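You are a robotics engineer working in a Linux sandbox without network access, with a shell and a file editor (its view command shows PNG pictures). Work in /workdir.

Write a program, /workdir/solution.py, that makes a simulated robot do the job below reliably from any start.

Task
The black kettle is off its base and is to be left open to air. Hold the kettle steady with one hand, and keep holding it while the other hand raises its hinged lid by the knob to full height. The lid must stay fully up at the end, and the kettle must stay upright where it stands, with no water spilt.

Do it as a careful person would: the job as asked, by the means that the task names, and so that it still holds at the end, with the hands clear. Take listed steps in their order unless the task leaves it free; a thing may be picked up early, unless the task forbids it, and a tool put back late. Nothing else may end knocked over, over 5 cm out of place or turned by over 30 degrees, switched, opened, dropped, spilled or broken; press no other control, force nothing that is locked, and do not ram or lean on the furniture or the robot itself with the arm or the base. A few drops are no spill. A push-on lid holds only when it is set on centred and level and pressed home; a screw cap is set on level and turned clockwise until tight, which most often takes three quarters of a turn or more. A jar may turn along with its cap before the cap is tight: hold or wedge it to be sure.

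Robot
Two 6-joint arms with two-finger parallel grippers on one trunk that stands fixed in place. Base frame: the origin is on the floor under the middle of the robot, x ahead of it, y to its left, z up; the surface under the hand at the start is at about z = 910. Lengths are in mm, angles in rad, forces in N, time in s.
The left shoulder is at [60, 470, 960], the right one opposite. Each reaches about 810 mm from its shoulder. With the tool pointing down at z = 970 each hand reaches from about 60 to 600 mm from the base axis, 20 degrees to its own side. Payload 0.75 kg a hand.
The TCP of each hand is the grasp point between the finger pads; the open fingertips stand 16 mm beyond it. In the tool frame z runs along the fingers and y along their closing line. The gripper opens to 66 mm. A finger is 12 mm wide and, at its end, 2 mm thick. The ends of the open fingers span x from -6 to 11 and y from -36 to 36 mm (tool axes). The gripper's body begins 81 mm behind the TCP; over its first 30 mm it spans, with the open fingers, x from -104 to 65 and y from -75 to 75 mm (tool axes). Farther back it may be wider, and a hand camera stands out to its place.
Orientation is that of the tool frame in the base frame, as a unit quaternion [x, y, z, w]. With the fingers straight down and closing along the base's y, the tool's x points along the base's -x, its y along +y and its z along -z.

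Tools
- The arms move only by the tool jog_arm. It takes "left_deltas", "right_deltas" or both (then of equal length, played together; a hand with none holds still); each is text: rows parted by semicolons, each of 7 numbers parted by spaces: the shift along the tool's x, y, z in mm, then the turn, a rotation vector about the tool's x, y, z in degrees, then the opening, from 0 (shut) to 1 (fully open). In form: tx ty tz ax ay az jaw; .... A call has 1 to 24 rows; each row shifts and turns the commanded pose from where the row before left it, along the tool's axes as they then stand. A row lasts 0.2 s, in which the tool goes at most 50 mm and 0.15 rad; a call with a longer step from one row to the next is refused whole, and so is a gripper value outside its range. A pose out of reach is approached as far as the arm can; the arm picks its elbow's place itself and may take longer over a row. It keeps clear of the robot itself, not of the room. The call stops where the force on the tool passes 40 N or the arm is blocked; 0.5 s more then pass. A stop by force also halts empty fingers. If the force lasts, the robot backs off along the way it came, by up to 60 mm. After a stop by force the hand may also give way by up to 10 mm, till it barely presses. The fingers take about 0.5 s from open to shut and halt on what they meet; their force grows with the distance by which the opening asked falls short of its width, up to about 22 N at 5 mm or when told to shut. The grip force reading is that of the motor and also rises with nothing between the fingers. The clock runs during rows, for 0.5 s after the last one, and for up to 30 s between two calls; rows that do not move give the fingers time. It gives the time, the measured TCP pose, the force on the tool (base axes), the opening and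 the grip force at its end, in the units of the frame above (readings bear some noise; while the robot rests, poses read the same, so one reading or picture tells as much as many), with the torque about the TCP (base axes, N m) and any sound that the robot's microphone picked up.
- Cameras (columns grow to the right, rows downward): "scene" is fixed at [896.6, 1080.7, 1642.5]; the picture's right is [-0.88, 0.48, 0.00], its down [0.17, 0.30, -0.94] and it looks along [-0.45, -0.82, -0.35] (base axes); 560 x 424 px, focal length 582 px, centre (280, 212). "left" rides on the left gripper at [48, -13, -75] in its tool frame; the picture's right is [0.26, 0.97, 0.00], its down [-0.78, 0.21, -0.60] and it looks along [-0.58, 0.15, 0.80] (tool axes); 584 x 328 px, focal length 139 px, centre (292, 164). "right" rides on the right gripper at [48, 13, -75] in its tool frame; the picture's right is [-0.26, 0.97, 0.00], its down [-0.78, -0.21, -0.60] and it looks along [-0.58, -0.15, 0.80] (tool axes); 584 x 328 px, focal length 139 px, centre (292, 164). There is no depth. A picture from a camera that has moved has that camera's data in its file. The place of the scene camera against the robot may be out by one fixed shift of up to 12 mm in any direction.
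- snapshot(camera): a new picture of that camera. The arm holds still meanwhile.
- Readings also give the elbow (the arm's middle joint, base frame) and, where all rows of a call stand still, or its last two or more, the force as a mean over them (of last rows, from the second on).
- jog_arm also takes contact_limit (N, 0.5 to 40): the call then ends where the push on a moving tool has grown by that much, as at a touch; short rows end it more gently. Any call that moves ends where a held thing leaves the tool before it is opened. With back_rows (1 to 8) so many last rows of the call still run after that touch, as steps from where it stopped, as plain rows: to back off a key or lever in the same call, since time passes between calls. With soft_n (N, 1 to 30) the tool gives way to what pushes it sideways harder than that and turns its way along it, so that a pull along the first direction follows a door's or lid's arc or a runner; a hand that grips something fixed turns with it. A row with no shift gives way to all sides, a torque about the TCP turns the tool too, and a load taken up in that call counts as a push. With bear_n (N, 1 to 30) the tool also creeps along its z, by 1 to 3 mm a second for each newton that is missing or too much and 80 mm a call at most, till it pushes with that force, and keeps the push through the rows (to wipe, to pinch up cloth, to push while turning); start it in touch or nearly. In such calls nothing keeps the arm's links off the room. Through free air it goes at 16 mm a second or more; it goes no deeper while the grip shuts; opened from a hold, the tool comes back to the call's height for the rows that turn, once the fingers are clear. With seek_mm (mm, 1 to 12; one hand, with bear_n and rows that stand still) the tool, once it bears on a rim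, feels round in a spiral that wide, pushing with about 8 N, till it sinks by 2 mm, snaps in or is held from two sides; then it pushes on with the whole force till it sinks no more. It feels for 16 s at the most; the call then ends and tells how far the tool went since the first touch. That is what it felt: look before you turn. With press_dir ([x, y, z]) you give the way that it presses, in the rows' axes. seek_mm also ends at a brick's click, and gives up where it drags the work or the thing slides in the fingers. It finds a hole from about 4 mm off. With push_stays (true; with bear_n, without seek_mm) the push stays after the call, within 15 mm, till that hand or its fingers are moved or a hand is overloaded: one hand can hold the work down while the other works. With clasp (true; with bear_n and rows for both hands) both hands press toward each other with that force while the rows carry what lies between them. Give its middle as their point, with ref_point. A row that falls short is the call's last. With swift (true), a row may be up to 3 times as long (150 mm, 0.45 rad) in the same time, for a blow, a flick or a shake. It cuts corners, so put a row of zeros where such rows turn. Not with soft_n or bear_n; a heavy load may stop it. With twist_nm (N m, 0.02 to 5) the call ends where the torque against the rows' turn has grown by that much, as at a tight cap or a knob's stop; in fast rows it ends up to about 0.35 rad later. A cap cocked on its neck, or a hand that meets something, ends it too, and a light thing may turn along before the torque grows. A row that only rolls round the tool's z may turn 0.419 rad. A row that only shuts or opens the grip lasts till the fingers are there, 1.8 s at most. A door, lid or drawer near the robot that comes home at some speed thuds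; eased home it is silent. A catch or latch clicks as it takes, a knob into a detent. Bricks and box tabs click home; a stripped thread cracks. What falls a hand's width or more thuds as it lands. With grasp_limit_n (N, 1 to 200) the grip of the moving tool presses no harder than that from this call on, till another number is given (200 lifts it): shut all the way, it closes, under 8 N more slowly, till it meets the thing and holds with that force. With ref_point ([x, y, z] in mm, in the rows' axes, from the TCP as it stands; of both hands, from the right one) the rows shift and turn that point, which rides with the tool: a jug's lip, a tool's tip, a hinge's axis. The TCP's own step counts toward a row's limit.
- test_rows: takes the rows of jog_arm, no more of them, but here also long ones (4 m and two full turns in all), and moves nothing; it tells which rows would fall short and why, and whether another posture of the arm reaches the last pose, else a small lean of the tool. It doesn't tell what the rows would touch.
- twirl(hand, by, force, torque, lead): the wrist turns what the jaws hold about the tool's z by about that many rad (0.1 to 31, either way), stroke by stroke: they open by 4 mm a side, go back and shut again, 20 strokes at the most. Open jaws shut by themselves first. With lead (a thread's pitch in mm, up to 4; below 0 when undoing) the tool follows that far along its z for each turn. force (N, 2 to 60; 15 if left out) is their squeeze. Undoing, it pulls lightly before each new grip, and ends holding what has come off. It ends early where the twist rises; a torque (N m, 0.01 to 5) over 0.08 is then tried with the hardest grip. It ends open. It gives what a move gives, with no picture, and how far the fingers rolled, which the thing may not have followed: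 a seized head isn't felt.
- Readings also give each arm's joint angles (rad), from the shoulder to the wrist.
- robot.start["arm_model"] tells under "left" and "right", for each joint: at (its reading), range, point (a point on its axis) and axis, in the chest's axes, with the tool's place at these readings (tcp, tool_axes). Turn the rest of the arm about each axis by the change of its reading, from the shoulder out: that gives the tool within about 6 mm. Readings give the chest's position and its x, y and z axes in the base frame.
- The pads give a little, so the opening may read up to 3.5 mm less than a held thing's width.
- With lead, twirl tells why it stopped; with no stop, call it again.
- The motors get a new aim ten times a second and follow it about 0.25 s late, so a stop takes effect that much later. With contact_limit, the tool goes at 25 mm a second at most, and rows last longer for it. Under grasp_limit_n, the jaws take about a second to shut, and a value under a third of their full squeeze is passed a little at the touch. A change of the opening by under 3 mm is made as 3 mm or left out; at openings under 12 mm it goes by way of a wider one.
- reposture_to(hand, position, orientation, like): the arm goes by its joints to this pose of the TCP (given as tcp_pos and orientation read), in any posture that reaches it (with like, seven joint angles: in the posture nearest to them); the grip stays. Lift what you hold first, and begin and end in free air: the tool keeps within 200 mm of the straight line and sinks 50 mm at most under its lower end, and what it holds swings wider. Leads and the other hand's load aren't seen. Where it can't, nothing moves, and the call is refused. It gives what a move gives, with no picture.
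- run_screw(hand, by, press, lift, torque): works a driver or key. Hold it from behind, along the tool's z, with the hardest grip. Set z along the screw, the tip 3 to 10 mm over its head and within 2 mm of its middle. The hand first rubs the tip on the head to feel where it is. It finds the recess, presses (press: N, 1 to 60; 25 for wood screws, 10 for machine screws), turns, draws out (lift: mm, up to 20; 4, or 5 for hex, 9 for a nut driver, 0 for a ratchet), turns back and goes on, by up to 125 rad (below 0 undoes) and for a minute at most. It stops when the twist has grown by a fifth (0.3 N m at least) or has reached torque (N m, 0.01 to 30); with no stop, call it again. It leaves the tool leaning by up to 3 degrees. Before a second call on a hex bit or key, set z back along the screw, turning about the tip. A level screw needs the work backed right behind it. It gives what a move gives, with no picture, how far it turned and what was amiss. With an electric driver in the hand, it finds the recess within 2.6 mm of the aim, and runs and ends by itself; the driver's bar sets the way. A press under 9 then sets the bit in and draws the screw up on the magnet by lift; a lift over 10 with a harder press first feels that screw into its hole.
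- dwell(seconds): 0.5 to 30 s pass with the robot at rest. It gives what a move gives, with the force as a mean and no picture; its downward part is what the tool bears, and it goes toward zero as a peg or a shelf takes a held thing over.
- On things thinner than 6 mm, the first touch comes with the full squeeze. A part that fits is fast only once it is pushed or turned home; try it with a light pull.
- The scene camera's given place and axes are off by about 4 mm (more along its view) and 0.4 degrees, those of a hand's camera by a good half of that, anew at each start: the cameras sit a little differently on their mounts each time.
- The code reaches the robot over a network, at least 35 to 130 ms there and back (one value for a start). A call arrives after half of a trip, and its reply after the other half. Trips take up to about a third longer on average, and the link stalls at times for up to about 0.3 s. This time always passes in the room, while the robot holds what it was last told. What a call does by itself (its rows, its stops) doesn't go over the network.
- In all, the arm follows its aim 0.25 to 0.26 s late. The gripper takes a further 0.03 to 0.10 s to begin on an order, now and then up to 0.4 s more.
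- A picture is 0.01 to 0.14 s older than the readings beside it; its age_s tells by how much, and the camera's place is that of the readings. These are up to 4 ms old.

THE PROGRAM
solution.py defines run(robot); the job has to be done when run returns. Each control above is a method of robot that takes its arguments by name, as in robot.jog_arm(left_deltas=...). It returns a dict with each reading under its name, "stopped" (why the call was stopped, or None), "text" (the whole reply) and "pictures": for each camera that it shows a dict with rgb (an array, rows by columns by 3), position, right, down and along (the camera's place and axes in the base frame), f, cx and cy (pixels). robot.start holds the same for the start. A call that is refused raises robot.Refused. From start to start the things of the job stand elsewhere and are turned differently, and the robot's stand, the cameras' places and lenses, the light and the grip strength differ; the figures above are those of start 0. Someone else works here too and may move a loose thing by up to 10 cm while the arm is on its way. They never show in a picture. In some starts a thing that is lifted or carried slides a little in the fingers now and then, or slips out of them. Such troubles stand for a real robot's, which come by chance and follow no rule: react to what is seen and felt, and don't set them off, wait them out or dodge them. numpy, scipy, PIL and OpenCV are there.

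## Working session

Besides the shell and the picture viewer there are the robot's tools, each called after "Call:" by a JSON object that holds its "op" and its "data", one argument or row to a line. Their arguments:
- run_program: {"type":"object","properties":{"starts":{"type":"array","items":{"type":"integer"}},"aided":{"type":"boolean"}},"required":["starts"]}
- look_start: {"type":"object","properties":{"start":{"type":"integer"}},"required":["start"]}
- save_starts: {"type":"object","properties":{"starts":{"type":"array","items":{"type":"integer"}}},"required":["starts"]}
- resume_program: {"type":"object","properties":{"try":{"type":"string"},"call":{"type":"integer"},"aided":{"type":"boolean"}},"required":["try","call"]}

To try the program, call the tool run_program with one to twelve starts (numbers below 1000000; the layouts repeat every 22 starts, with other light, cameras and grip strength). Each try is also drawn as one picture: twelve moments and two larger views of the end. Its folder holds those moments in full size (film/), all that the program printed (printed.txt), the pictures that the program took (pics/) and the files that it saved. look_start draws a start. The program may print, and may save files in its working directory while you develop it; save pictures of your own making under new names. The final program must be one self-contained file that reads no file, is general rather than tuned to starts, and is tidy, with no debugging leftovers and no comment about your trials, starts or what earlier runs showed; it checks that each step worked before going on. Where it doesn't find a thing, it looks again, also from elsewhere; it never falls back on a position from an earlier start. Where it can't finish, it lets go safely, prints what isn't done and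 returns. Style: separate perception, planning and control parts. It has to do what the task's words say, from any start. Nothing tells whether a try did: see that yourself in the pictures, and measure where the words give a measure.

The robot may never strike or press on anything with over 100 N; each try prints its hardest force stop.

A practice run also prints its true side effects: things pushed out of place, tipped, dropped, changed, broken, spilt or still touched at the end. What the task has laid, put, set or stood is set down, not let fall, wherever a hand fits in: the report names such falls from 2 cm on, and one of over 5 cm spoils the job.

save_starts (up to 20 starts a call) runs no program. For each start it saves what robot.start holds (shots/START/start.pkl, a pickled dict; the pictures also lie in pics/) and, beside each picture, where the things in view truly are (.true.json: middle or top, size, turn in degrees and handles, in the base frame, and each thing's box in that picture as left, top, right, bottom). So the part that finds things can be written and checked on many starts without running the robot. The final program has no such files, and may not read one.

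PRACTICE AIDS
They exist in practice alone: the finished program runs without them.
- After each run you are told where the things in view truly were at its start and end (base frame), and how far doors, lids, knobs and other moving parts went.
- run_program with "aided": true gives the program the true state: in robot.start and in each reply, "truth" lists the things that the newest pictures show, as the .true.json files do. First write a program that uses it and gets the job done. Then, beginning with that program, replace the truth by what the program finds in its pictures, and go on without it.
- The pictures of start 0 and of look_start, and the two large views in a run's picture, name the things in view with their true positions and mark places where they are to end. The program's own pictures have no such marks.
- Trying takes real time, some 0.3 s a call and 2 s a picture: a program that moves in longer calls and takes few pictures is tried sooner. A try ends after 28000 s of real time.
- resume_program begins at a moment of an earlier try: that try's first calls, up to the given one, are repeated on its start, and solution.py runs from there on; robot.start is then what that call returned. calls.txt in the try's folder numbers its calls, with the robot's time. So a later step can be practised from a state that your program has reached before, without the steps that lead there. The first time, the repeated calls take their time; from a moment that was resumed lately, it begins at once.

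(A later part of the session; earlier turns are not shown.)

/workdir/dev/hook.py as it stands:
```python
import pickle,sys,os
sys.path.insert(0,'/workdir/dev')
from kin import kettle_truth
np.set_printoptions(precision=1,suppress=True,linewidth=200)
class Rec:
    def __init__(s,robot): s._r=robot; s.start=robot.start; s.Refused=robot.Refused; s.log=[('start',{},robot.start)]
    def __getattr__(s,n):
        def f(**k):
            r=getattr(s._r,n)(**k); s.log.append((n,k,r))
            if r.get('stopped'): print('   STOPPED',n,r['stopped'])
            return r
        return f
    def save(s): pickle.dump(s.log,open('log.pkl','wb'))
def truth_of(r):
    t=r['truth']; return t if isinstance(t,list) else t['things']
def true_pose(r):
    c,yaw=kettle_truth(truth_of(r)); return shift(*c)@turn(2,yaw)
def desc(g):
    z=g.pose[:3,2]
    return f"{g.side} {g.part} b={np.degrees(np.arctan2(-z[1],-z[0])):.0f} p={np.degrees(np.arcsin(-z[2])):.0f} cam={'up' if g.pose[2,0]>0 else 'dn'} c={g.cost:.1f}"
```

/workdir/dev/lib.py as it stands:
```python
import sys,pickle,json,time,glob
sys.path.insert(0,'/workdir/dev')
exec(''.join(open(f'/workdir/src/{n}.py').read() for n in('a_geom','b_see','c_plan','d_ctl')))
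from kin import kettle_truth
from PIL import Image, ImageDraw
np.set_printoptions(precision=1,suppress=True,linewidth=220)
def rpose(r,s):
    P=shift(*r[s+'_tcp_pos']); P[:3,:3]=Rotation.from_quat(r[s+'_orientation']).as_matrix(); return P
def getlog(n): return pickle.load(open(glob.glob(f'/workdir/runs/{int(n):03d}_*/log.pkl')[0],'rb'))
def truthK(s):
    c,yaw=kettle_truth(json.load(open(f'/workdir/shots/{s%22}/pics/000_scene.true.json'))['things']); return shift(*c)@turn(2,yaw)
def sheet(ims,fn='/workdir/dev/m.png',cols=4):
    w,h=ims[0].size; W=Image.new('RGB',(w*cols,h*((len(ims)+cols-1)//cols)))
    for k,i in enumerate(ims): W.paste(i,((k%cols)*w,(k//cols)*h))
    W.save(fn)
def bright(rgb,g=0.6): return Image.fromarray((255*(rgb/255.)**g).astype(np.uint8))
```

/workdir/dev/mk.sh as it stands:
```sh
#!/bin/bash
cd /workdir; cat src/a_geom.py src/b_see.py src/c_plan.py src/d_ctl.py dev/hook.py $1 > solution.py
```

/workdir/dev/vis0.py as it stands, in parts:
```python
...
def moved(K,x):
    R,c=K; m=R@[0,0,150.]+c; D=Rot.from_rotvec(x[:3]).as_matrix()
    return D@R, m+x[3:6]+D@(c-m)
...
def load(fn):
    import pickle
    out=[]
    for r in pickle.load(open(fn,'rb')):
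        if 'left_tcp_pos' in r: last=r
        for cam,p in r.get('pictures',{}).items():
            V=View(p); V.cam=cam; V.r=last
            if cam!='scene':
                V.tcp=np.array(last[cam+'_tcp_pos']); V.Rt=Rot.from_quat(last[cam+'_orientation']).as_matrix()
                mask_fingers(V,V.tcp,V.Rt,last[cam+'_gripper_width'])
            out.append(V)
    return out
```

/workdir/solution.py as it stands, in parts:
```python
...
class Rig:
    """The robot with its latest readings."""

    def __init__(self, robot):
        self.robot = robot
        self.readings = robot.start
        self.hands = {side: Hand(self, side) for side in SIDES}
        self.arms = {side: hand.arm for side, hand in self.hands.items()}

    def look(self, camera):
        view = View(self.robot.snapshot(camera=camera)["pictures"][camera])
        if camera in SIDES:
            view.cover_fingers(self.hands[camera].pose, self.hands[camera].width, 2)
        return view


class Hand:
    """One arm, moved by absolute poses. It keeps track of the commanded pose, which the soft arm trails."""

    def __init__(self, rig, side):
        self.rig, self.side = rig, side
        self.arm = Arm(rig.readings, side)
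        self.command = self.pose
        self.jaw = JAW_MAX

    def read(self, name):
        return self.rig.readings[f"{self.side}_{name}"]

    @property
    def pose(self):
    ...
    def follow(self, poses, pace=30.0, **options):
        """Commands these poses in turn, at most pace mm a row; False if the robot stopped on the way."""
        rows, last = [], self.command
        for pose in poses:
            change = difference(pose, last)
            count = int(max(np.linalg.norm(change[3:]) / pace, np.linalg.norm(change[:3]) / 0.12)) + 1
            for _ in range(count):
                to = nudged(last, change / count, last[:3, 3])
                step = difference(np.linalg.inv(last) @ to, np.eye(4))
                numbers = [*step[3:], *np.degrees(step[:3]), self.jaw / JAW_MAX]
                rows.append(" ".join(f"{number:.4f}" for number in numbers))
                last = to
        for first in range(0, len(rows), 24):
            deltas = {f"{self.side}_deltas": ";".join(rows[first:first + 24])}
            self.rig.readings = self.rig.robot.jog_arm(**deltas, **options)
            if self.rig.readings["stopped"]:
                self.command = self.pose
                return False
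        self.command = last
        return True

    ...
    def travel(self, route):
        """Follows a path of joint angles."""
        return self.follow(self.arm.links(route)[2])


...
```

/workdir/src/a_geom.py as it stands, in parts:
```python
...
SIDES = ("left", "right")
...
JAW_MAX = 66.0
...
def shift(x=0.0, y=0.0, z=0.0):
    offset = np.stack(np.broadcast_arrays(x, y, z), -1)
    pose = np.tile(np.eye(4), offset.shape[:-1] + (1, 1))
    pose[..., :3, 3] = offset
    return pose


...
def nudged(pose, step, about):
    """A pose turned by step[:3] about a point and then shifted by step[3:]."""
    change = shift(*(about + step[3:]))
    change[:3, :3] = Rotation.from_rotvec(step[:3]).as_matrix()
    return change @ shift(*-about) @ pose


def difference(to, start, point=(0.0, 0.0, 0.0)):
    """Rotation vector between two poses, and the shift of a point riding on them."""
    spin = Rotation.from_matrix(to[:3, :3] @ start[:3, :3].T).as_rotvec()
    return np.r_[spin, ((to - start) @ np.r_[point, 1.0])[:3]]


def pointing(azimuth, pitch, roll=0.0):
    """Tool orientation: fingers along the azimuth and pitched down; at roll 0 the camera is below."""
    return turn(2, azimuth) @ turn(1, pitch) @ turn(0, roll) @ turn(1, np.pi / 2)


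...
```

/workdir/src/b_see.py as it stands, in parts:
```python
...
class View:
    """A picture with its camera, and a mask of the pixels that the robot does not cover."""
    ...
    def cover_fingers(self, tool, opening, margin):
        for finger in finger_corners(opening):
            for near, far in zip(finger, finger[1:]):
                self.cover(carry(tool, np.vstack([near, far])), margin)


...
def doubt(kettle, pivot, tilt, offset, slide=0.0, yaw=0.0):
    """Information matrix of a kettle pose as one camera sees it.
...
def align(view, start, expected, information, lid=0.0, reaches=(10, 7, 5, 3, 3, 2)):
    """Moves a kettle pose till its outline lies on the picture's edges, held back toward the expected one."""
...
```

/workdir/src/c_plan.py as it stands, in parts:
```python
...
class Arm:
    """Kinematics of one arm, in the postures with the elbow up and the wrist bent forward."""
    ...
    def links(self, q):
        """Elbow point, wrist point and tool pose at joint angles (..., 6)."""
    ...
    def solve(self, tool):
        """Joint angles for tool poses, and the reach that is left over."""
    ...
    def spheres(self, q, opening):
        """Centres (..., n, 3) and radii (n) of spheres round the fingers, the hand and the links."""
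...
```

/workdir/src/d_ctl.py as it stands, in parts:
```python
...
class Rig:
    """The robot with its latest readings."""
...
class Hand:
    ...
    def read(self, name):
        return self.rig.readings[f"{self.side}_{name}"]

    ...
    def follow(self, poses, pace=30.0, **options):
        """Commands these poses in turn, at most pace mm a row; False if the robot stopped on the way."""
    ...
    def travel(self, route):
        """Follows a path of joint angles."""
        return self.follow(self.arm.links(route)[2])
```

View /workdir/dev/m.png

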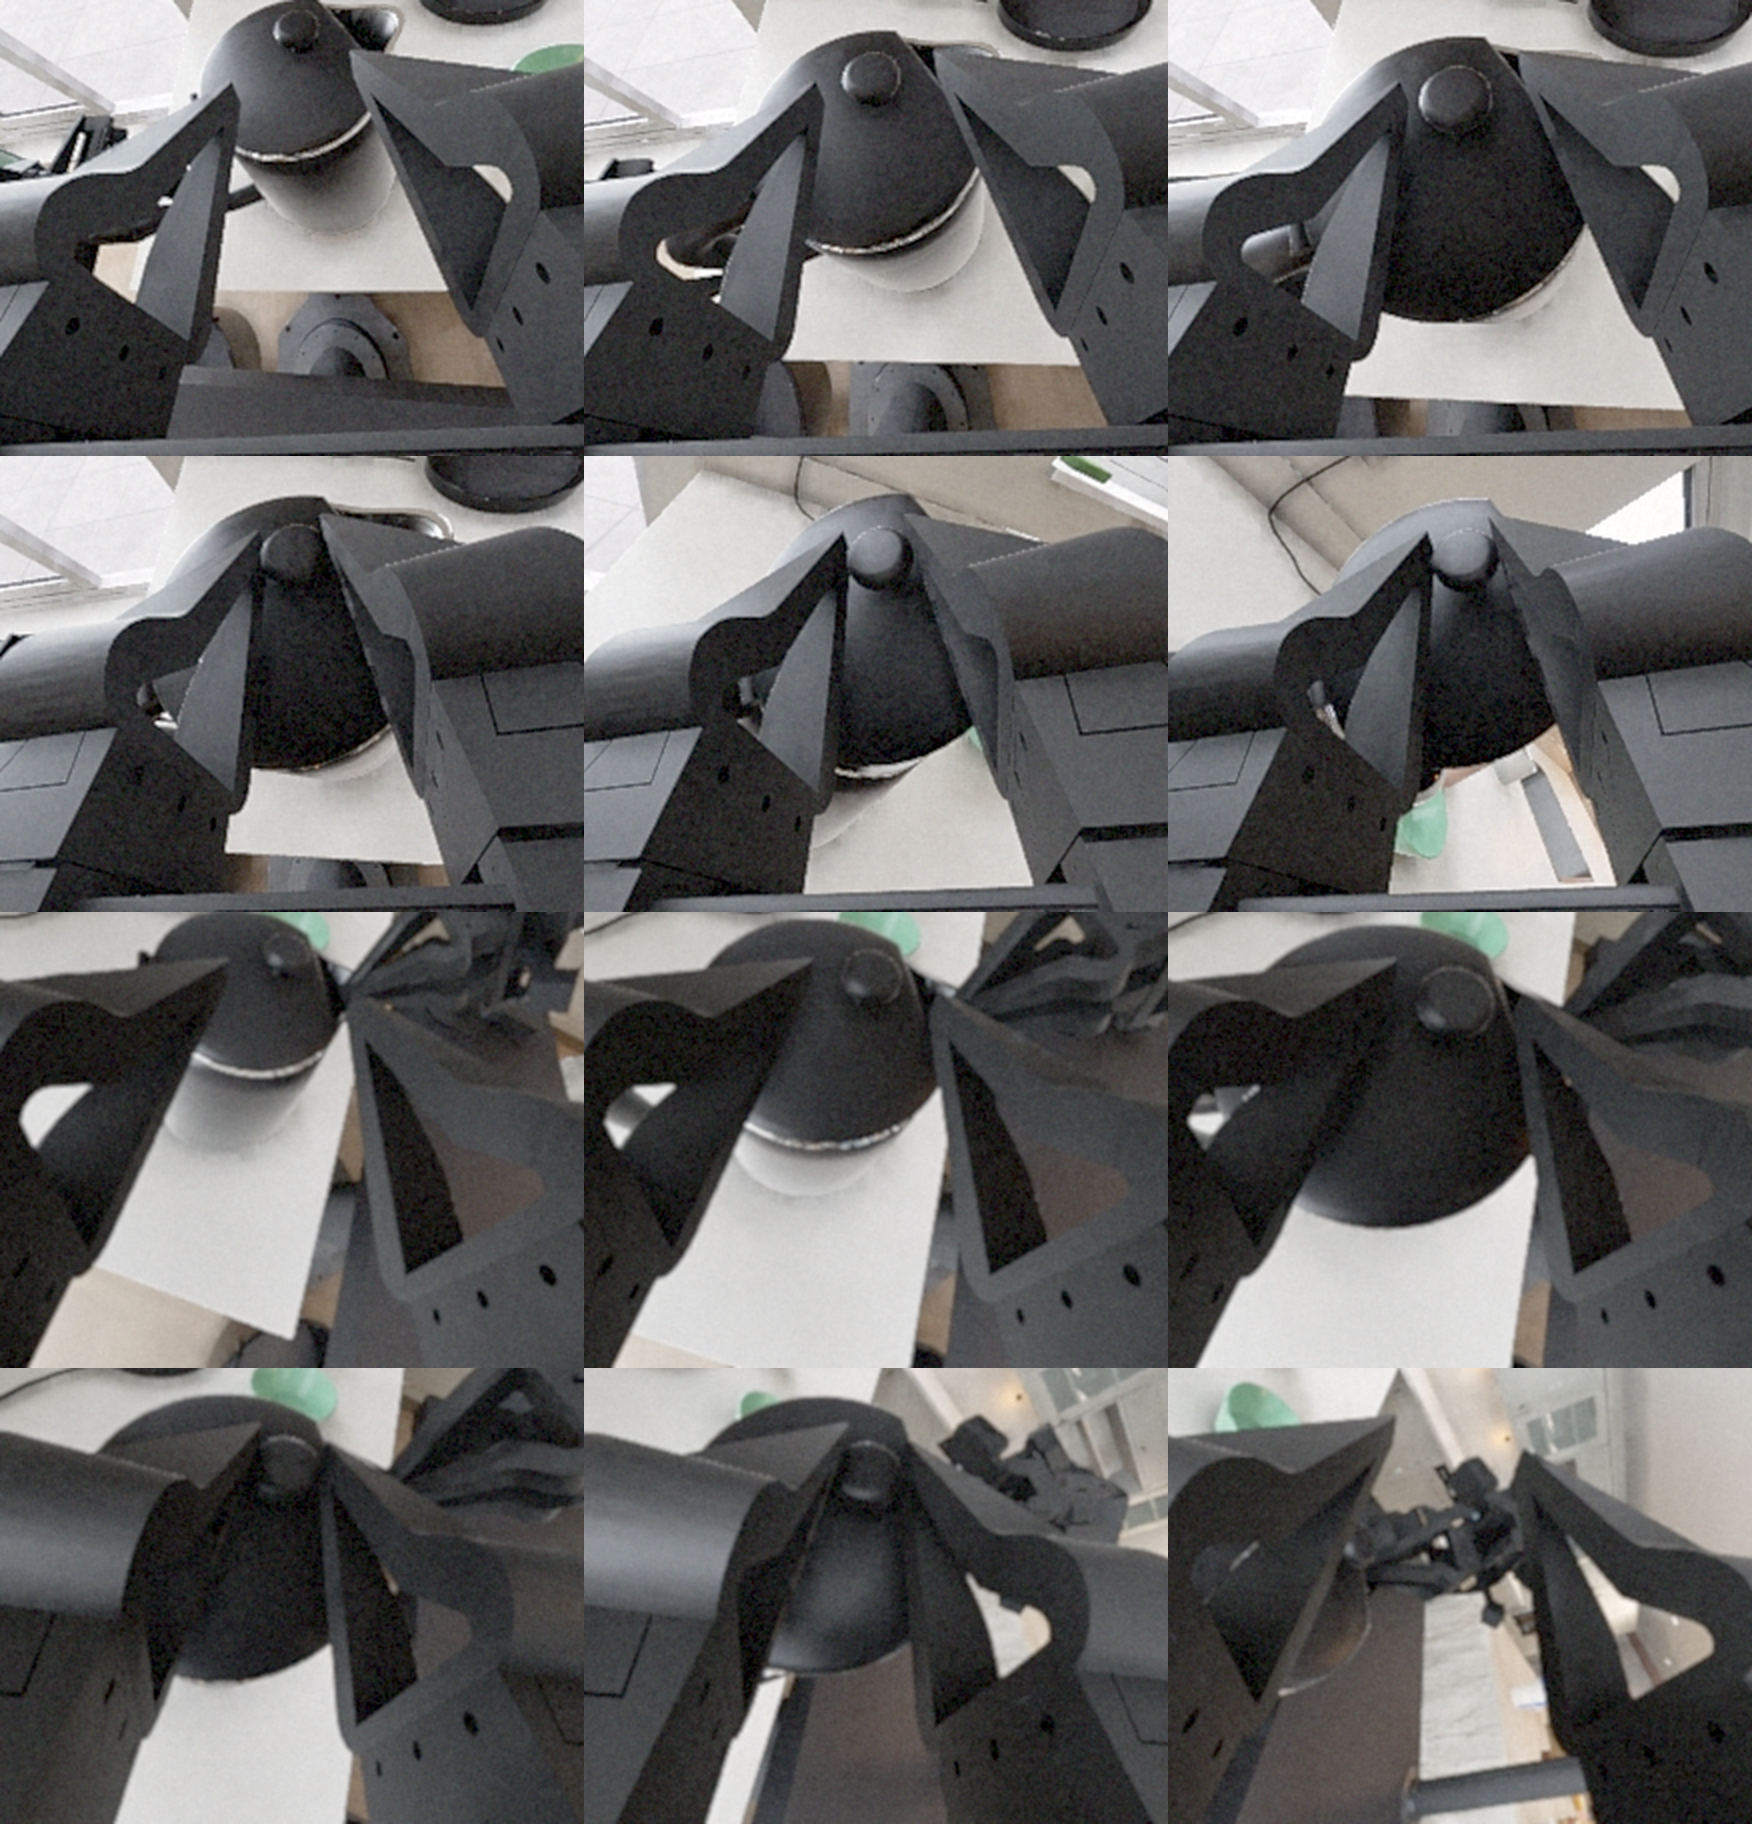

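```bash
cd /workdir; cat > dev/exp4.py <<'EOF'
def go(robot):
    rig=Rig(robot)
    np.set_printoptions(precision=0,suppress=True,linewidth=220,formatter={'float':lambda x:f'{x:4.0f}'})
    for side,q0 in (('left',np.array([-0.2,0.75,1.45,0.3,1.0,0.2])),('right',np.array([0.2,0.45,1.75,-0.5,0.9,2.0]))):
        h=rig.hands[side]; A=h.arm
        q0[1]-=0.25
        print(side,A.links(q0)[2][:3,3])
        h.travel(h.joints+np.linspace(0,1,12)[1:,None]*(q0-h.joints))
        for s in ([1,1,1,1,1,1],[-1,-1,-1,-1,-1,-1],[1,1,-1,1,-1,1],[-1,-1,1,-1,1,-1],[1,-1,1,-1,-1,1],[-1,1,-1,1,1,-1]):
            s=np.array(s)
            qa=A.solve(h.command)[0]
            h.follow([A.links(q0-0.06*s)[2]],10); h.follow([A.links(q0)[2]],10)
            print(s*1.0,'lag',1000*(A.solve(h.command)[0]-A.solve(h.pose)[0]),np.array(h.read('wrist_force')))
EOF
bash dev/mk.sh dev/exp4.py; python - <<'EOF'
exec(open('/workdir/dev/lib.py').read())
st=pickle.load(open('/workdir/shots/0/start.pkl','rb'))
for side,q0 in (('left',np.array([-0.2,0.5,1.45,0.3,1.0,0.2])),('right',np.array([0.2,0.2,1.75,-0.5,0.9,2.0]))):
    A=Arm(st,side); print(A.links(q0)[2][:3,3],A.links(q0)[2][:3,2],A.upper,A.fore,A.hand,A.low,A.high)
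for s in range(22):
    K=truthK(s); print(s,K[:2,3],round(np.degrees(np.arctan2(K[1,0],K[0,0]))))
EOF
```

```text
[575.1 416.4 894.7] [ 0.2  0.2 -0.9] 305.83794728581347 300.03764763775894 199.70500744848638 [-3.1 -1.8  0.  -3.1 -1.8 -3.1] [3.1 1.2 3.1 3.1 2.2 3.1]
[ 526.8 -451.7  957.7] [ 0.4 -0.3 -0.9] 305.8379309372858 300.0060166063341 199.70272907499287 [-3.1 -1.8  0.  -3.1 -1.8 -3.1] [3.1 1.2 3.1 3.1 2.2 3.1]
0 [451.5  18.1] -58
1 [494.6 -62.8] 84
2 [502.8 -47.1] -87
3 [399.8 -36.9] -154
4 [475.1  58.7] 147
5 [400.   47.4] 1
6 [ 400.1 -100.2] -157
7 [ 459.6 -155.2] 33
8 [479.7  29.3] 153
9 [510.6  84.8] 30
10 [493.5 -27.7] 37
11 [412.3 -27.6] 23
12 [518.3  -7. ] 122
13 [410.8 -87.1] 113
14 [522.4   3.4] 160
15 [440.9   9.5] 26
16 [419.3  21.4] 45
17 [471.7  -4.3] -117
18 [ 383.1 -111.9] 106
19 [433.7 -26.8] 30
20 [503.6 -72.8] -56
21 [454.7  56.8] 54
```

```bash
cd /workdir; cat > dev/exp4.py <<'EOF'
def go(robot):
    rig=Rig(robot)
    np.set_printoptions(precision=0,suppress=True,linewidth=220,formatter={'float':lambda x:f'{x:4.0f}'})
    for side,T in (('left',shift(640,330,1190)@pointing(-0.9,0.45,1.5)),('right',shift(450,-400,1250)@pointing(0.6,0.6,-2.5))):
        h=rig.hands[side]; A=h.arm
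        q0=A.solve(T)[0]
        print(side,q0*1000)
        h.travel(h.joints+np.linspace(0,1,12)[1:,None]*(q0-h.joints))
        for s in ([1,1,1,1,1,1],[-1,-1,-1,-1,-1,-1],[1,1,-1,1,-1,1],[-1,-1,1,-1,1,-1],[1,-1,1,-1,-1,1],[-1,1,-1,1,1,-1]):
            s=np.array(s)
            h.follow([A.links(q0-0.06*s)[2],A.links(q0-0.06*s)[2],A.links(q0)[2]],15)
            print(s*1.0,'lag',1000*(A.solve(h.command)[0]-A.solve(h.pose)[0]),np.array(h.read('wrist_force')))
EOF
bash dev/mk.sh dev/exp4.py; python - <<'EOF'
exec(open('/workdir/dev/lib.py').read())
st=pickle.load(open('/workdir/shots/0/start.pkl','rb'))
for side,T in (('left',shift(640,330,1190)@pointing(-0.9,0.45,1.5)),('right',shift(450,-400,1250)@pointing(0.6,0.6,-2.5))):
    A=Arm(st,side); q,sp=A.solve(T); print(q,sp)
    q0=A.solve(rpose(st,side))[0]
    c,r=A.spheres(q0+np.linspace(0,1,12)[:,None]*(q-q0),66); print((c[:,:-9,2]-r[:-9]).min())
EOF
```

```text
[ 0.   0.4  0.9 -0.9  1.1  2.5] 40.487456027749545
1140.0535319773032
[-0.1 -0.3  1.5  0.6  1.1  3.1] 129.16085700787812
1140.3555302102375
```

```bash
cd /workdir; sed -i 's/pointing(0.6,0.6,-2.5)/pointing(0.6,0.6,-1.0)/' dev/exp4.py; bash dev/mk.sh dev/exp4.py
```

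```text
(no output)
```

Call:
{"op": "run_program", "data": {
  "starts": [1,2,3,4],
  "aided": true
}}

```text
start 1: the program crashed; ended at 0 s after 0 calls; force stops 0; side effects: none; picture: runs/009_start1/film.png
truly, at the start (base frame, mm): kettle middle [497.0, -35.0, 1008.0], turned 84.0 degrees; kettle lid middle [494.0, -63.0, 1109.0], turned to -0.0 degrees (shut 0.0, open 82.0); sugar canister lid middle [550.0, -510.0, 1065.0], turned -90.0 degrees; sugar canister middle [550.0, -510.0, 990.0], turned -90.0 degrees; green dish middle [366.0, -250.0, 933.0], turned -90.0 degrees; plastic packer middle [610.0, -650.0, 912.0], turned -80.0 degrees
truly, at the end (base frame, mm): kettle middle [497.0, -35.0, 1008.0], turned 84.0 degrees; kettle lid middle [494.0, -63.0, 1109.0], turned to -0.0 degrees (shut 0.0, open 82.0); sugar canister lid middle [550.0, -510.0, 1065.0], turned -90.0 degrees; sugar canister middle [550.0, -510.0, 990.0], turned -90.0 degrees; green dish middle [366.0, -250.0, 933.0], turned -90.0 degrees; plastic packer middle [610.0, -650.0, 912.0], turned -80.0 degrees
truly, parts that move: kettle lid turns from 0 (shut) to 82 (open) degrees: -0 at the start, -0 to -0 on the way, -0 at the end
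Traceback (most recent call last):
KeyError: 'run'

start 2: the program crashed; ended at 0 s after 0 calls; force stops 0; side effects: none; picture: runs/009_start2/film.png
truly, at the start (base frame, mm): kettle middle [504.0, -75.0, 1008.0], turned -87.0 degrees; kettle lid middle [504.0, -47.0, 1109.0], turned to -0.0 degrees (shut 0.0, open 82.0); sugar canister lid middle [550.0, -510.0, 1065.0], turned -90.0 degrees; green dish middle [450.0, -332.0, 933.0], turned -90.0 degrees; sugar canister middle [550.0, -510.0, 990.0], turned -90.0 degrees; plastic packer middle [610.0, -650.0, 912.0], turned -80.0 degrees; kettle switch middle [409.0, -104.0, 932.0], turned to -0.0 degrees (shut 0.0, open 14.0)
truly, at the end (base frame, mm): kettle middle [504.0, -75.0, 1008.0], turned -87.0 degrees; kettle lid middle [504.0, -47.0, 1109.0], turned to -0.0 degrees (shut 0.0, open 82.0); sugar canister lid middle [550.0, -510.0, 1065.0], turned -90.0 degrees; green dish middle [450.0, -332.0, 933.0], turned -90.0 degrees; sugar canister middle [550.0, -510.0, 990.0], turned -90.0 degrees; plastic packer middle [610.0, -650.0, 912.0], turned -80.0 degrees; kettle switch middle [409.0, -104.0, 932.0], turned to -0.0 degrees (shut 0.0, open 14.0)
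truly, parts that move: kettle lid turns from 0 (shut) to 82 (open) degrees: -0 at the start, -0 to -0 on the way, -0 at the end; kettle switch turns from 0 (shut) to 14 (open) degrees: -0 at the start, -0 to -0 on the way, -0 at the end
Traceback (most recent call last):
KeyError: 'run'

start 3: the program crashed; ended at 0 s after 0 calls; force stops 0; side effects: none; picture: runs/009_start3/film.png
truly, at the start (base frame, mm): kettle middle [375.0, -49.0, 1008.0], turned -155.0 degrees; kettle lid middle [400.0, -38.0, 1109.0], turned to -0.0 degrees (shut 0.0, open 82.0); sugar canister lid middle [550.0, -510.0, 1065.0], turned -90.0 degrees; sugar canister middle [550.0, -510.0, 990.0], turned -90.0 degrees; green dish middle [413.0, -250.0, 933.0], turned -90.0 degrees; plastic packer middle [610.0, -650.0, 912.0], turned -80.0 degrees
truly, at the end (base frame, mm): kettle middle [375.0, -49.0, 1008.0], turned -155.0 degrees; kettle lid middle [400.0, -38.0, 1109.0], turned to -0.0 degrees (shut 0.0, open 82.0); sugar canister lid middle [550.0, -510.0, 1065.0], turned -90.0 degrees; sugar canister middle [550.0, -510.0, 990.0], turned -90.0 degrees; green dish middle [413.0, -250.0, 933.0], turned -90.0 degrees; plastic packer middle [610.0, -650.0, 912.0], turned -80.0 degrees
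truly, parts that move: kettle lid turns from 0 (shut) to 82 (open) degrees: -0 at the start, -0 to -0 on the way, -0 at the end
Traceback (most recent call last):
KeyError: 'run'

start 4: the program crashed; ended at 0 s after 0 calls; force stops 0; side effects: none; picture: runs/009_start4/film.png
truly, at the start (base frame, mm): kettle middle [452.0, 74.0, 1008.0], turned 147.0 degrees; kettle lid middle [475.0, 58.0, 1109.0], turned to -0.0 degrees (shut 0.0, open 82.0); sugar canister lid middle [600.0, -460.0, 1065.0], turned -90.0 degrees; sugar canister middle [600.0, -460.0, 990.0], turned -90.0 degrees; green dish middle [500.0, -154.0, 933.0], turned -90.0 degrees
truly, at the end (base frame, mm): kettle middle [452.0, 74.0, 1008.0], turned 147.0 degrees; kettle lid middle [475.0, 58.0, 1109.0], turned to -0.0 degrees (shut 0.0, open 82.0); sugar canister lid middle [600.0, -460.0, 1065.0], turned -90.0 degrees; sugar canister middle [600.0, -460.0, 990.0], turned -90.0 degrees; green dish middle [500.0, -154.0, 933.0], turned -90.0 degrees
truly, parts that move: kettle lid turns from 0 (shut) to 82 (open) degrees: -0 at the start, -0 to -0 on the way, -0 at the end
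Traceback (most recent call last):
KeyError: 'run'
```

```bash
cd /workdir; cat >> dev/hook.py <<'EOF'
def run(robot):
    robot=Rec(robot)
    try: go(robot)
    finally: robot.save()
EOF
bash dev/mk.sh dev/exp4.py; python -c "import runpy; print(runpy.run_path('solution.py')['run'])"
```

```text
<function run at 0x7fd6378a5760>
```

Call:
{"op": "run_program", "data": {
  "starts": [1,2,3],
  "aided": true
}}

```text
start 1: the program ran to its end; ended at 39 s after 15 calls; force stops 0; side effects: none; picture: runs/010_start1/film.png
truly, at the start (base frame, mm): kettle middle [497.0, -35.0, 1008.0], turned 84.0 degrees; kettle lid middle [494.0, -63.0, 1109.0], turned to -0.0 degrees (shut 0.0, open 82.0); sugar canister lid middle [550.0, -510.0, 1065.0], turned -90.0 degrees; sugar canister middle [550.0, -510.0, 990.0], turned -90.0 degrees; green dish middle [366.0, -250.0, 933.0], turned -90.0 degrees; plastic packer middle [610.0, -650.0, 912.0], turned -80.0 degrees
truly, at the end (base frame, mm): kettle middle [497.0, -35.0, 1008.0], turned 84.0 degrees; kettle lid middle [494.0, -63.0, 1109.0], turned to -0.0 degrees (shut 0.0, open 82.0); sugar canister lid middle [550.0, -510.0, 1065.0], turned -90.0 degrees; sugar canister middle [550.0, -510.0, 990.0], turned -90.0 degrees; green dish middle [366.0, -250.0, 933.0], turned -90.0 degrees; kettle base middle [680.0, -338.0, 921.0], turned 90.0 degrees; kettle base plug middle [888.0, -26.0, 1150.0], turned -90.0 degrees
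truly, parts that move: kettle lid turns from 0 (shut) to 82 (open) degrees: -0 at the start, -0 to -0 on the way, -0 at the end
left [   2  416  931 -911 1107 2527]
[   1    1    1    1    1    1] lag [   4    5    6   -4    4    7] [   5   -1    6]
[  -1   -1   -1   -1   -1   -1] lag [  -2  -37  -12   -8   -7   -5] [  -1    1   -8]
[   1    1   -1    1   -1    1] lag [   5    8  -18   -6   -3    3] [ -24   -0  -11]
[  -1   -1    1   -1    1   -1] lag [  -0  -39   14  -15   -1    5] [  27   -0   10]
[   1   -1    1   -1   -1    1] lag [   2  -45   18   -6  -13    3] [  28    0   10]
[  -1    1   -1    1    1   -1] lag [   0    5  -12   -2    6   -4] [ -24   -0  -12]
right [ -90 -289 1526  616 1142 -1723]
[   1    1    1    1    1    1] lag [   0    7   13   14   -1   -5] [   1   -0    6]
[  -1   -1   -1   -1   -1   -1] lag [  -2  -22   -6   -2  -12   -3] [   0   -0   -8]
[   1    1   -1    1   -1    1] lag [   0    7   -9   11   -5    4] [ -11   -1  -12]
[  -1   -1    1   -1    1   -1] lag [  -7  -20   11    2    2   -2] [  13    1   10]
[   1   -1    1   -1   -1    1] lag [   5  -22   10   -2   -8    8] [  13   -4   12]
[  -1    1   -1    1    1   -1] lag [  -6    8  -10   14    5   -7] [ -10    3  -13]

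start 2: the program ran to its end; ended at 39 s after 15 calls; force stops 0; side effects: none; picture: runs/010_start2/film.png
truly, at the start (base frame, mm): kettle middle [504.0, -75.0, 1008.0], turned -87.0 degrees; kettle lid middle [504.0, -47.0, 1109.0], turned to -0.0 degrees (shut 0.0, open 82.0); sugar canister lid middle [550.0, -510.0, 1065.0], turned -90.0 degrees; green dish middle [450.0, -332.0, 933.0], turned -90.0 degrees; sugar canister middle [550.0, -510.0, 990.0], turned -90.0 degrees; plastic packer middle [610.0, -650.0, 912.0], turned -80.0 degrees; kettle switch middle [409.0, -104.0, 932.0], turned to -0.0 degrees (shut 0.0, open 14.0)
truly, at the end (base frame, mm): kettle middle [504.0, -75.0, 1008.0], turned -87.0 degrees; kettle lid middle [504.0, -47.0, 1109.0], turned to -0.0 degrees (shut 0.0, open 82.0); green dish middle [450.0, -332.0, 933.0], turned -90.0 degrees; kettle base middle [680.0, -338.0, 921.0], turned 90.0 degrees; kettle switch middle [409.0, -104.0, 932.0], turned to -0.0 degrees (shut 0.0, open 14.0); kettle base plug middle [888.0, -26.0, 1150.0], turned -90.0 degrees
truly, parts that move: kettle lid turns from 0 (shut) to 82 (open) degrees: -0 at the start, -0 to -0 on the way, -0 at the end; kettle switch turns from 0 (shut) to 14 (open) degrees: -0 at the start, -0 to -0 on the way, -0 at the end
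left [   1  416  932 -911 1106 2527]
[   1    1    1    1    1    1] lag [   3    1    9   -2   -1    5] [  -4   -1    2]
[  -1   -1   -1   -1   -1   -1] lag [  -6  -44    3   -8  -15   -0] [   0    1   -7]
[   1    1   -1    1   -1    1] lag [   2   -9   12   -3  -18   12] [ -24   -0  -11]
[  -1   -1    1   -1    1   -1] lag [  -1  -41   19  -16   -2    6] [  27    0    9]
[   1   -1    1   -1   -1    1] lag [   2  -47   29  -13  -17   15] [  29    1   10]
[  -1    1   -1    1    1   -1] lag [  -2    1   -8    1    2   -2] [ -23   -0  -12]
right [ -91 -289 1526  617 1142 -1724]
[   1    1    1    1    1    1] lag [   5   10    4    2    5    8] [   1   -1    7]
[  -1   -1   -1   -1   -1   -1] lag [  -8  -20  -14    5    1  -10] [   0    0   -8]
[   1    1   -1    1   -1    1] lag [   5   10  -10    8  -11    8] [ -12   -1  -13]
[  -1   -1    1   -1    1   -1] lag [  -4  -23    7    1    7   -5] [  14    1   10]
[   1   -1    1   -1   -1    1] lag [   7  -24   11   -3  -10    6] [  13   -3   12]
[  -1    1   -1    1    1   -1] lag [  -2   11  -17    3    8    4] [ -11    2  -13]

start 3: the program ran to its end; ended at 40 s after 15 calls; force stops 0; side effects: none; picture: runs/010_start3/film.png
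truly, at the start (base frame, mm): kettle middle [375.0, -49.0, 1008.0], turned -155.0 degrees; kettle lid middle [400.0, -38.0, 1109.0], turned to -0.0 degrees (shut 0.0, open 82.0); sugar canister lid middle [550.0, -510.0, 1065.0], turned -90.0 degrees; sugar canister middle [550.0, -510.0, 990.0], turned -90.0 degrees; green dish middle [413.0, -250.0, 933.0], turned -90.0 degrees; plastic packer middle [610.0, -650.0, 912.0], turned -80.0 degrees
truly, at the end (base frame, mm): kettle middle [375.0, -49.0, 1008.0], turned -155.0 degrees; kettle lid middle [400.0, -38.0, 1109.0], turned to -0.0 degrees (shut 0.0, open 82.0); green dish middle [413.0, -250.0, 933.0], turned -90.0 degrees; kettle base middle [680.0, -338.0, 921.0], turned 90.0 degrees; kettle base plug middle [888.0, -26.0, 1150.0], turned -90.0 degrees
truly, parts that move: kettle lid turns from 0 (shut) to 82 (open) degrees: -0 at the start, -0 to -0 on the way, -0 at the end
left [   2  416  932 -911 1106 2527]
[   1    1    1    1    1    1] lag [  -1    3    5    2    4    1] [  -3   -1    2]
[  -1   -1   -1   -1   -1   -1] lag [  -4  -33  -12   -7   -4   -3] [   3    1   -5]
[   1    1   -1    1   -1    1] lag [   1   -5   10   -3  -18    9] [ -20    0   -9]
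[  -1   -1    1   -1    1   -1] lag [  -5  -41   20  -14   -6    2] [  24   -0    7]
[   1   -1    1   -1   -1    1] lag [   3  -40   14  -11  -11    4] [  26   -0   10]
[  -1    1   -1    1    1   -1] lag [  -4    2   -5   -3    0   -0] [ -19    0   -9]
right [ -90 -289 1526  616 1142 -1723]
[   1    1    1    1    1    1] lag [   2   12    2    9    4    5] [   1   -0    6]
[  -1   -1   -1   -1   -1   -1] lag [  -3  -25   -2    2  -13   -4] [   1   -0   -7]
[   1    1   -1    1   -1    1] lag [  -1    5   -7   15   -6    1] [ -12   -0  -11]
[  -1   -1    1   -1    1   -1] lag [  -2  -21    7   -3    3   -2] [  14   -1   10]
[   1   -1    1   -1   -1    1] lag [   9  -24   12   -5  -14    8] [  12   -2   12]
[  -1    1   -1    1    1   -1] lag [  -1    7   -9    2    1   -2] [ -11    2  -13]
```

```bash
cd /workdir; cp -r src dev/src_v1; cat > src/d_ctl.py <<'EOF'
# ----------------------------------------------------------------------------
# Control
# ----------------------------------------------------------------------------

class Rig:
    """The robot with its latest readings."""

    def __init__(self, robot):
        self.robot = robot
        self.readings = robot.start
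        self.hands = {side: Hand(self, side) for side in SIDES}
        self.arms = {side: hand.arm for side, hand in self.hands.items()}

    def look(self, camera):
        view = View(self.robot.snapshot(camera=camera)["pictures"][camera])
        if camera in SIDES:
            view.cover_fingers(self.hands[camera].pose, self.hands[camera].width, 2)
        return view


class Hand:
    """One arm, moved by absolute poses.

    Its joints are soft and stick: each trails its command by a sag, plus some play
    in the direction that it last moved. The commands are given ahead by that much.
    """
    SAG_LIMITS = np.array([[-10, -32, -14, -25, -25, -25], [10, 4, 18, 25, 25, 25]]) * 1e-3

    def __init__(self, rig, side):
        self.rig, self.side = rig, side
        self.arm = Arm(rig.readings, side)
        self.command = self.pose
        self.jaw = JAW_MAX
        self.sag = np.zeros(6)
        self.sense = np.zeros(6)

    def read(self, name):
        return self.rig.readings[f"{self.side}_{name}"]

    @property
    def pose(self):
        pose = shift(*self.read("tcp_pos"))
        pose[:3, :3] = Rotation.from_quat(self.read("orientation")).as_matrix()
        return pose

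    @property
    def joints(self):
        return self.arm.solve(self.pose)[0]

    @property
    def width(self):
        return self.read("gripper_width")

    def play(self, pose):
        """Half the width of each joint's dead band; the shoulder's grows with its load."""
        return np.array([2, np.linalg.norm(pose[:2, 3] - self.arm.shoulder[:2]) / 30, 8, 3, 3, 3]) * 1e-3

    def send(self, commands, **options):
        """Commands these poses, one a row; False if the robot stopped on the way."""
        rows, last = [], self.command
        for pose in subdivided(last, commands, 45.0, 0.14):
            step = difference(np.linalg.inv(last) @ pose, np.eye(4))
            rows.append(" ".join(f"{n:.4f}" for n in (*step[3:], *np.degrees(step[:3]), self.jaw / JAW_MAX)))
            last = pose
        for first in range(0, len(rows), 24):
            deltas = {f"{self.side}_deltas": ";".join(rows[first:first + 24])}
            self.rig.readings = self.rig.robot.jog_arm(**deltas, **options)
            if self.rig.readings["stopped"]:
                self.command = self.pose
                return False
        self.command = last
        return True

    def follow(self, poses, pace, pull=None):
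        """Leads the tool through these poses at pace mm a row; False if the robot stopped on the way.

        In free air the sag is measured anew. In touch, pull is the shift of the command against the load.
        """
        commands, last = [], self.joints
        for pose in subdivided(self.pose, poses, pace, pace / 250):
            joints = self.arm.solve(pose)[0]
            self.sense = np.clip(self.sense + (joints - last) / 0.002, -1, 1)
            commands.append(self.arm.links(joints + self.sag + self.sense * self.play(pose))[2])
            last = joints
        if pull is not None:
            return self.send(shift(*pull) @ np.array(commands))
        arrived = self.send(commands)
        if arrived:
            lag = self.arm.solve(self.command)[0] - self.joints
            self.sag = np.clip(lag - self.sense * self.play(self.pose), *self.SAG_LIMITS)
        return arrived

    def settle(self, target, tolerance, pace=8.0, tries=3):
        """Goes straight to a pose and corrects what is left; returns the distance that remains."""
        for _ in range(tries):
            if np.linalg.norm(difference(target, self.pose)[3:]) < tolerance or not self.follow([target], pace):
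                break
        return np.linalg.norm(difference(target, self.pose)[3:])

    def set_jaw(self, opening, **options):
        self.jaw = opening
        self.send([self.command], **options)

    def travel(self, route):
        """Follows a path of joint angles."""
        return self.follow(self.arm.links(route)[2], 30.0)


EOF
python - <<'EOF'
p='/workdir/src/a_geom.py'; s=open(p).read()
s=s.replace('''def pointing(''','''def subdivided(start, poses, length, angle):
    """The poses with others put between, so that no step is longer or turns more than this."""
    steps = []
    for pose in poses:
        change = difference(pose, start)
        count = int(max(np.linalg.norm(change[3:]) / length, np.linalg.norm(change[:3]) / angle)) + 1
        steps += [nudged(start, change * k / count, start[:3, 3]) for k in range(1, count + 1)]
        start = pose
    return steps


def pointing(''')
open(p,'w').write(s)
EOF
cat > dev/exp5.py <<'EOF'
def go(robot):
    rig=Rig(robot); K=true_pose(robot.start)
    h=rig.hands['right']
    def tip(x,y,z,p=60): return shift(x,y,z)@pointing(0,np.radians(p),np.radians(ROLL))@shift(z=-16)
    for ROLL in (90,-90):
        q,sp=h.arm.solve(K@tip(-70,0,200)@shift(z=-50)); print(ROLL,q,sp)
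        if abs(q[5])<2.6 and ROLL==90: break
    t=np.linspace(0,1,16)[1:,None]
    q1=h.arm.solve(K@tip(-140,0,270))[0]
    h.travel(np.vstack([h.joints+t*(q1-h.joints)]))
    E=K; h.set_jaw(40)
    for back in (60,35,12):
        left=h.settle(E@tip(-70,0,200)@shift(z=-back),1.5,15)
        v=rig.look('right')
        E2=align(v,E,E,doubt(E,h.pose[:3,3],3.5 if back==60 else 1.2,4 if back==60 else 2),reaches=(20,20,14,10,7,5,3,3,2) if back==60 else (7,5,3,2))
        d=difference(E2,E,[-70,0,195]); print(back,'left',round(left,1),'update',np.degrees(d[:3]),d[3:],'sag',h.sag*1000,h.sense); E=E2
    h.set_jaw(0); rig.look('right')
    where=lambda: (np.linalg.inv(E)@h.pose@shift(z=16))[:3,3]
    for x,y in [(x,0) for x in range(-86,-40,4)]+[(-66,14),(-66,-14),(-56,20),(-48,20)]:
        h.follow([E@tip(*where()[:2],208)],8); left=h.settle(E@tip(x,y,204),1.2)
        h.follow([E@tip(x,y,180)],3,pull=np.zeros(3))
        print(x,y,round(left,1),where())
        if x in(-74,-54): rig.look('right')
    h.follow([E@tip(*where()[:2],230)],8)
EOF
bash dev/mk.sh dev/exp5.py
```

```text
(no output)
```

Call:
{"op": "run_program", "data": {
  "starts": [16],
  "aided": true
}}

```text
start 16: the program ran to its end; ended at 101 s after 83 calls; force stops 0; side effects: none; picture: runs/011_start16/film.png
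truly, at the start (base frame, mm): kettle middle [439.0, 41.0, 1008.0], turned 45.0 degrees; kettle lid middle [419.0, 22.0, 1109.0], turned to -0.0 degrees (shut 0.0, open 82.0); sugar canister lid middle [550.0, -510.0, 1065.0], turned -90.0 degrees; sugar canister middle [550.0, -510.0, 990.0], turned -90.0 degrees; green dish middle [450.0, -283.0, 933.0], turned -90.0 degrees; plastic packer middle [610.0, -650.0, 912.0], turned -80.0 degrees
truly, at the end (base frame, mm): kettle middle [439.0, 41.0, 1008.0], turned 45.0 degrees; kettle lid middle [419.0, 22.0, 1109.0], turned to -0.0 degrees (shut 0.0, open 82.0); kettle switch middle [525.0, -10.0, 932.0], turned to 0.0 degrees (shut 0.0, open 14.0); green dish middle [450.0, -283.0, 933.0], turned -90.0 degrees
truly, parts that move: kettle lid turns from 0 (shut) to 82 (open) degrees: -0 at the start, -0 to -0 on the way, -0 at the end; kettle switch turns from 0 (shut) to 14 (open) degrees: -0 at the start, -0 to -0 on the way, 0 at the end
90 [ 1.   0.2  1.  -0.1  1.4  1.8] 47.19057790372449
60 left 2.8 update [ 1.5 -4.1  2.1] [-1.8  4.2  4.8] sag [ -3.8 -13.8  -4.5   6.1   0.7  -1.3] [ 0.3  0.1 -1.  -1.   1.   1. ]
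35 left 0.8 update [ 0.  -0.1 -0. ] [-2.3 -0.2  0.7] sag [ -6.4 -15.8   1.8   9.8  -1.5  -0.9] [-1.  -1.   1.   0.5 -1.  -1. ]
12 left 2.4 update [ 0.   0.1 -0.4] [-1.8  0.   0.3] sag [ -3.8 -21.2   6.3  12.4 -12.   -2. ] [ 0.3 -0.  -1.   0.2  0.8 -0.5]
-86 0 0.5 [-87.1   0.8 180.4]
-82 0 2.9 [-82.8  -0.5 180.2]
-78 0 2.1 [-79.    0.2 196.2]
-74 0 2.9 [-75.    0.  196.4]
-70 0 1.2 [-70.1  -0.6 196.1]
-66 0 3.7 [-65.7  -2.8 192.3]
-62 0 0.8 [-61.5  -0.6 190.9]
-58 0 0.5 [-58.3   1.  193.1]
-54 0 0.6 [-54.5  -0.4 193.6]
-50 0 0.6 [-50.3  -0.6 190.6]
-46 0 0.4 [-45.9   0.9 187.7]
-42 0 3.0 [-42.2  -1.6 184.4]
-66 14 1.2 [-67.3  15.5 196.2]
-66 -14 0.4 [-66.  -13.3 195.3]
-56 20 1.2 [-55.8  20.2 195.9]
-48 20 1.1 [-47.3  18.9 193.8]
```

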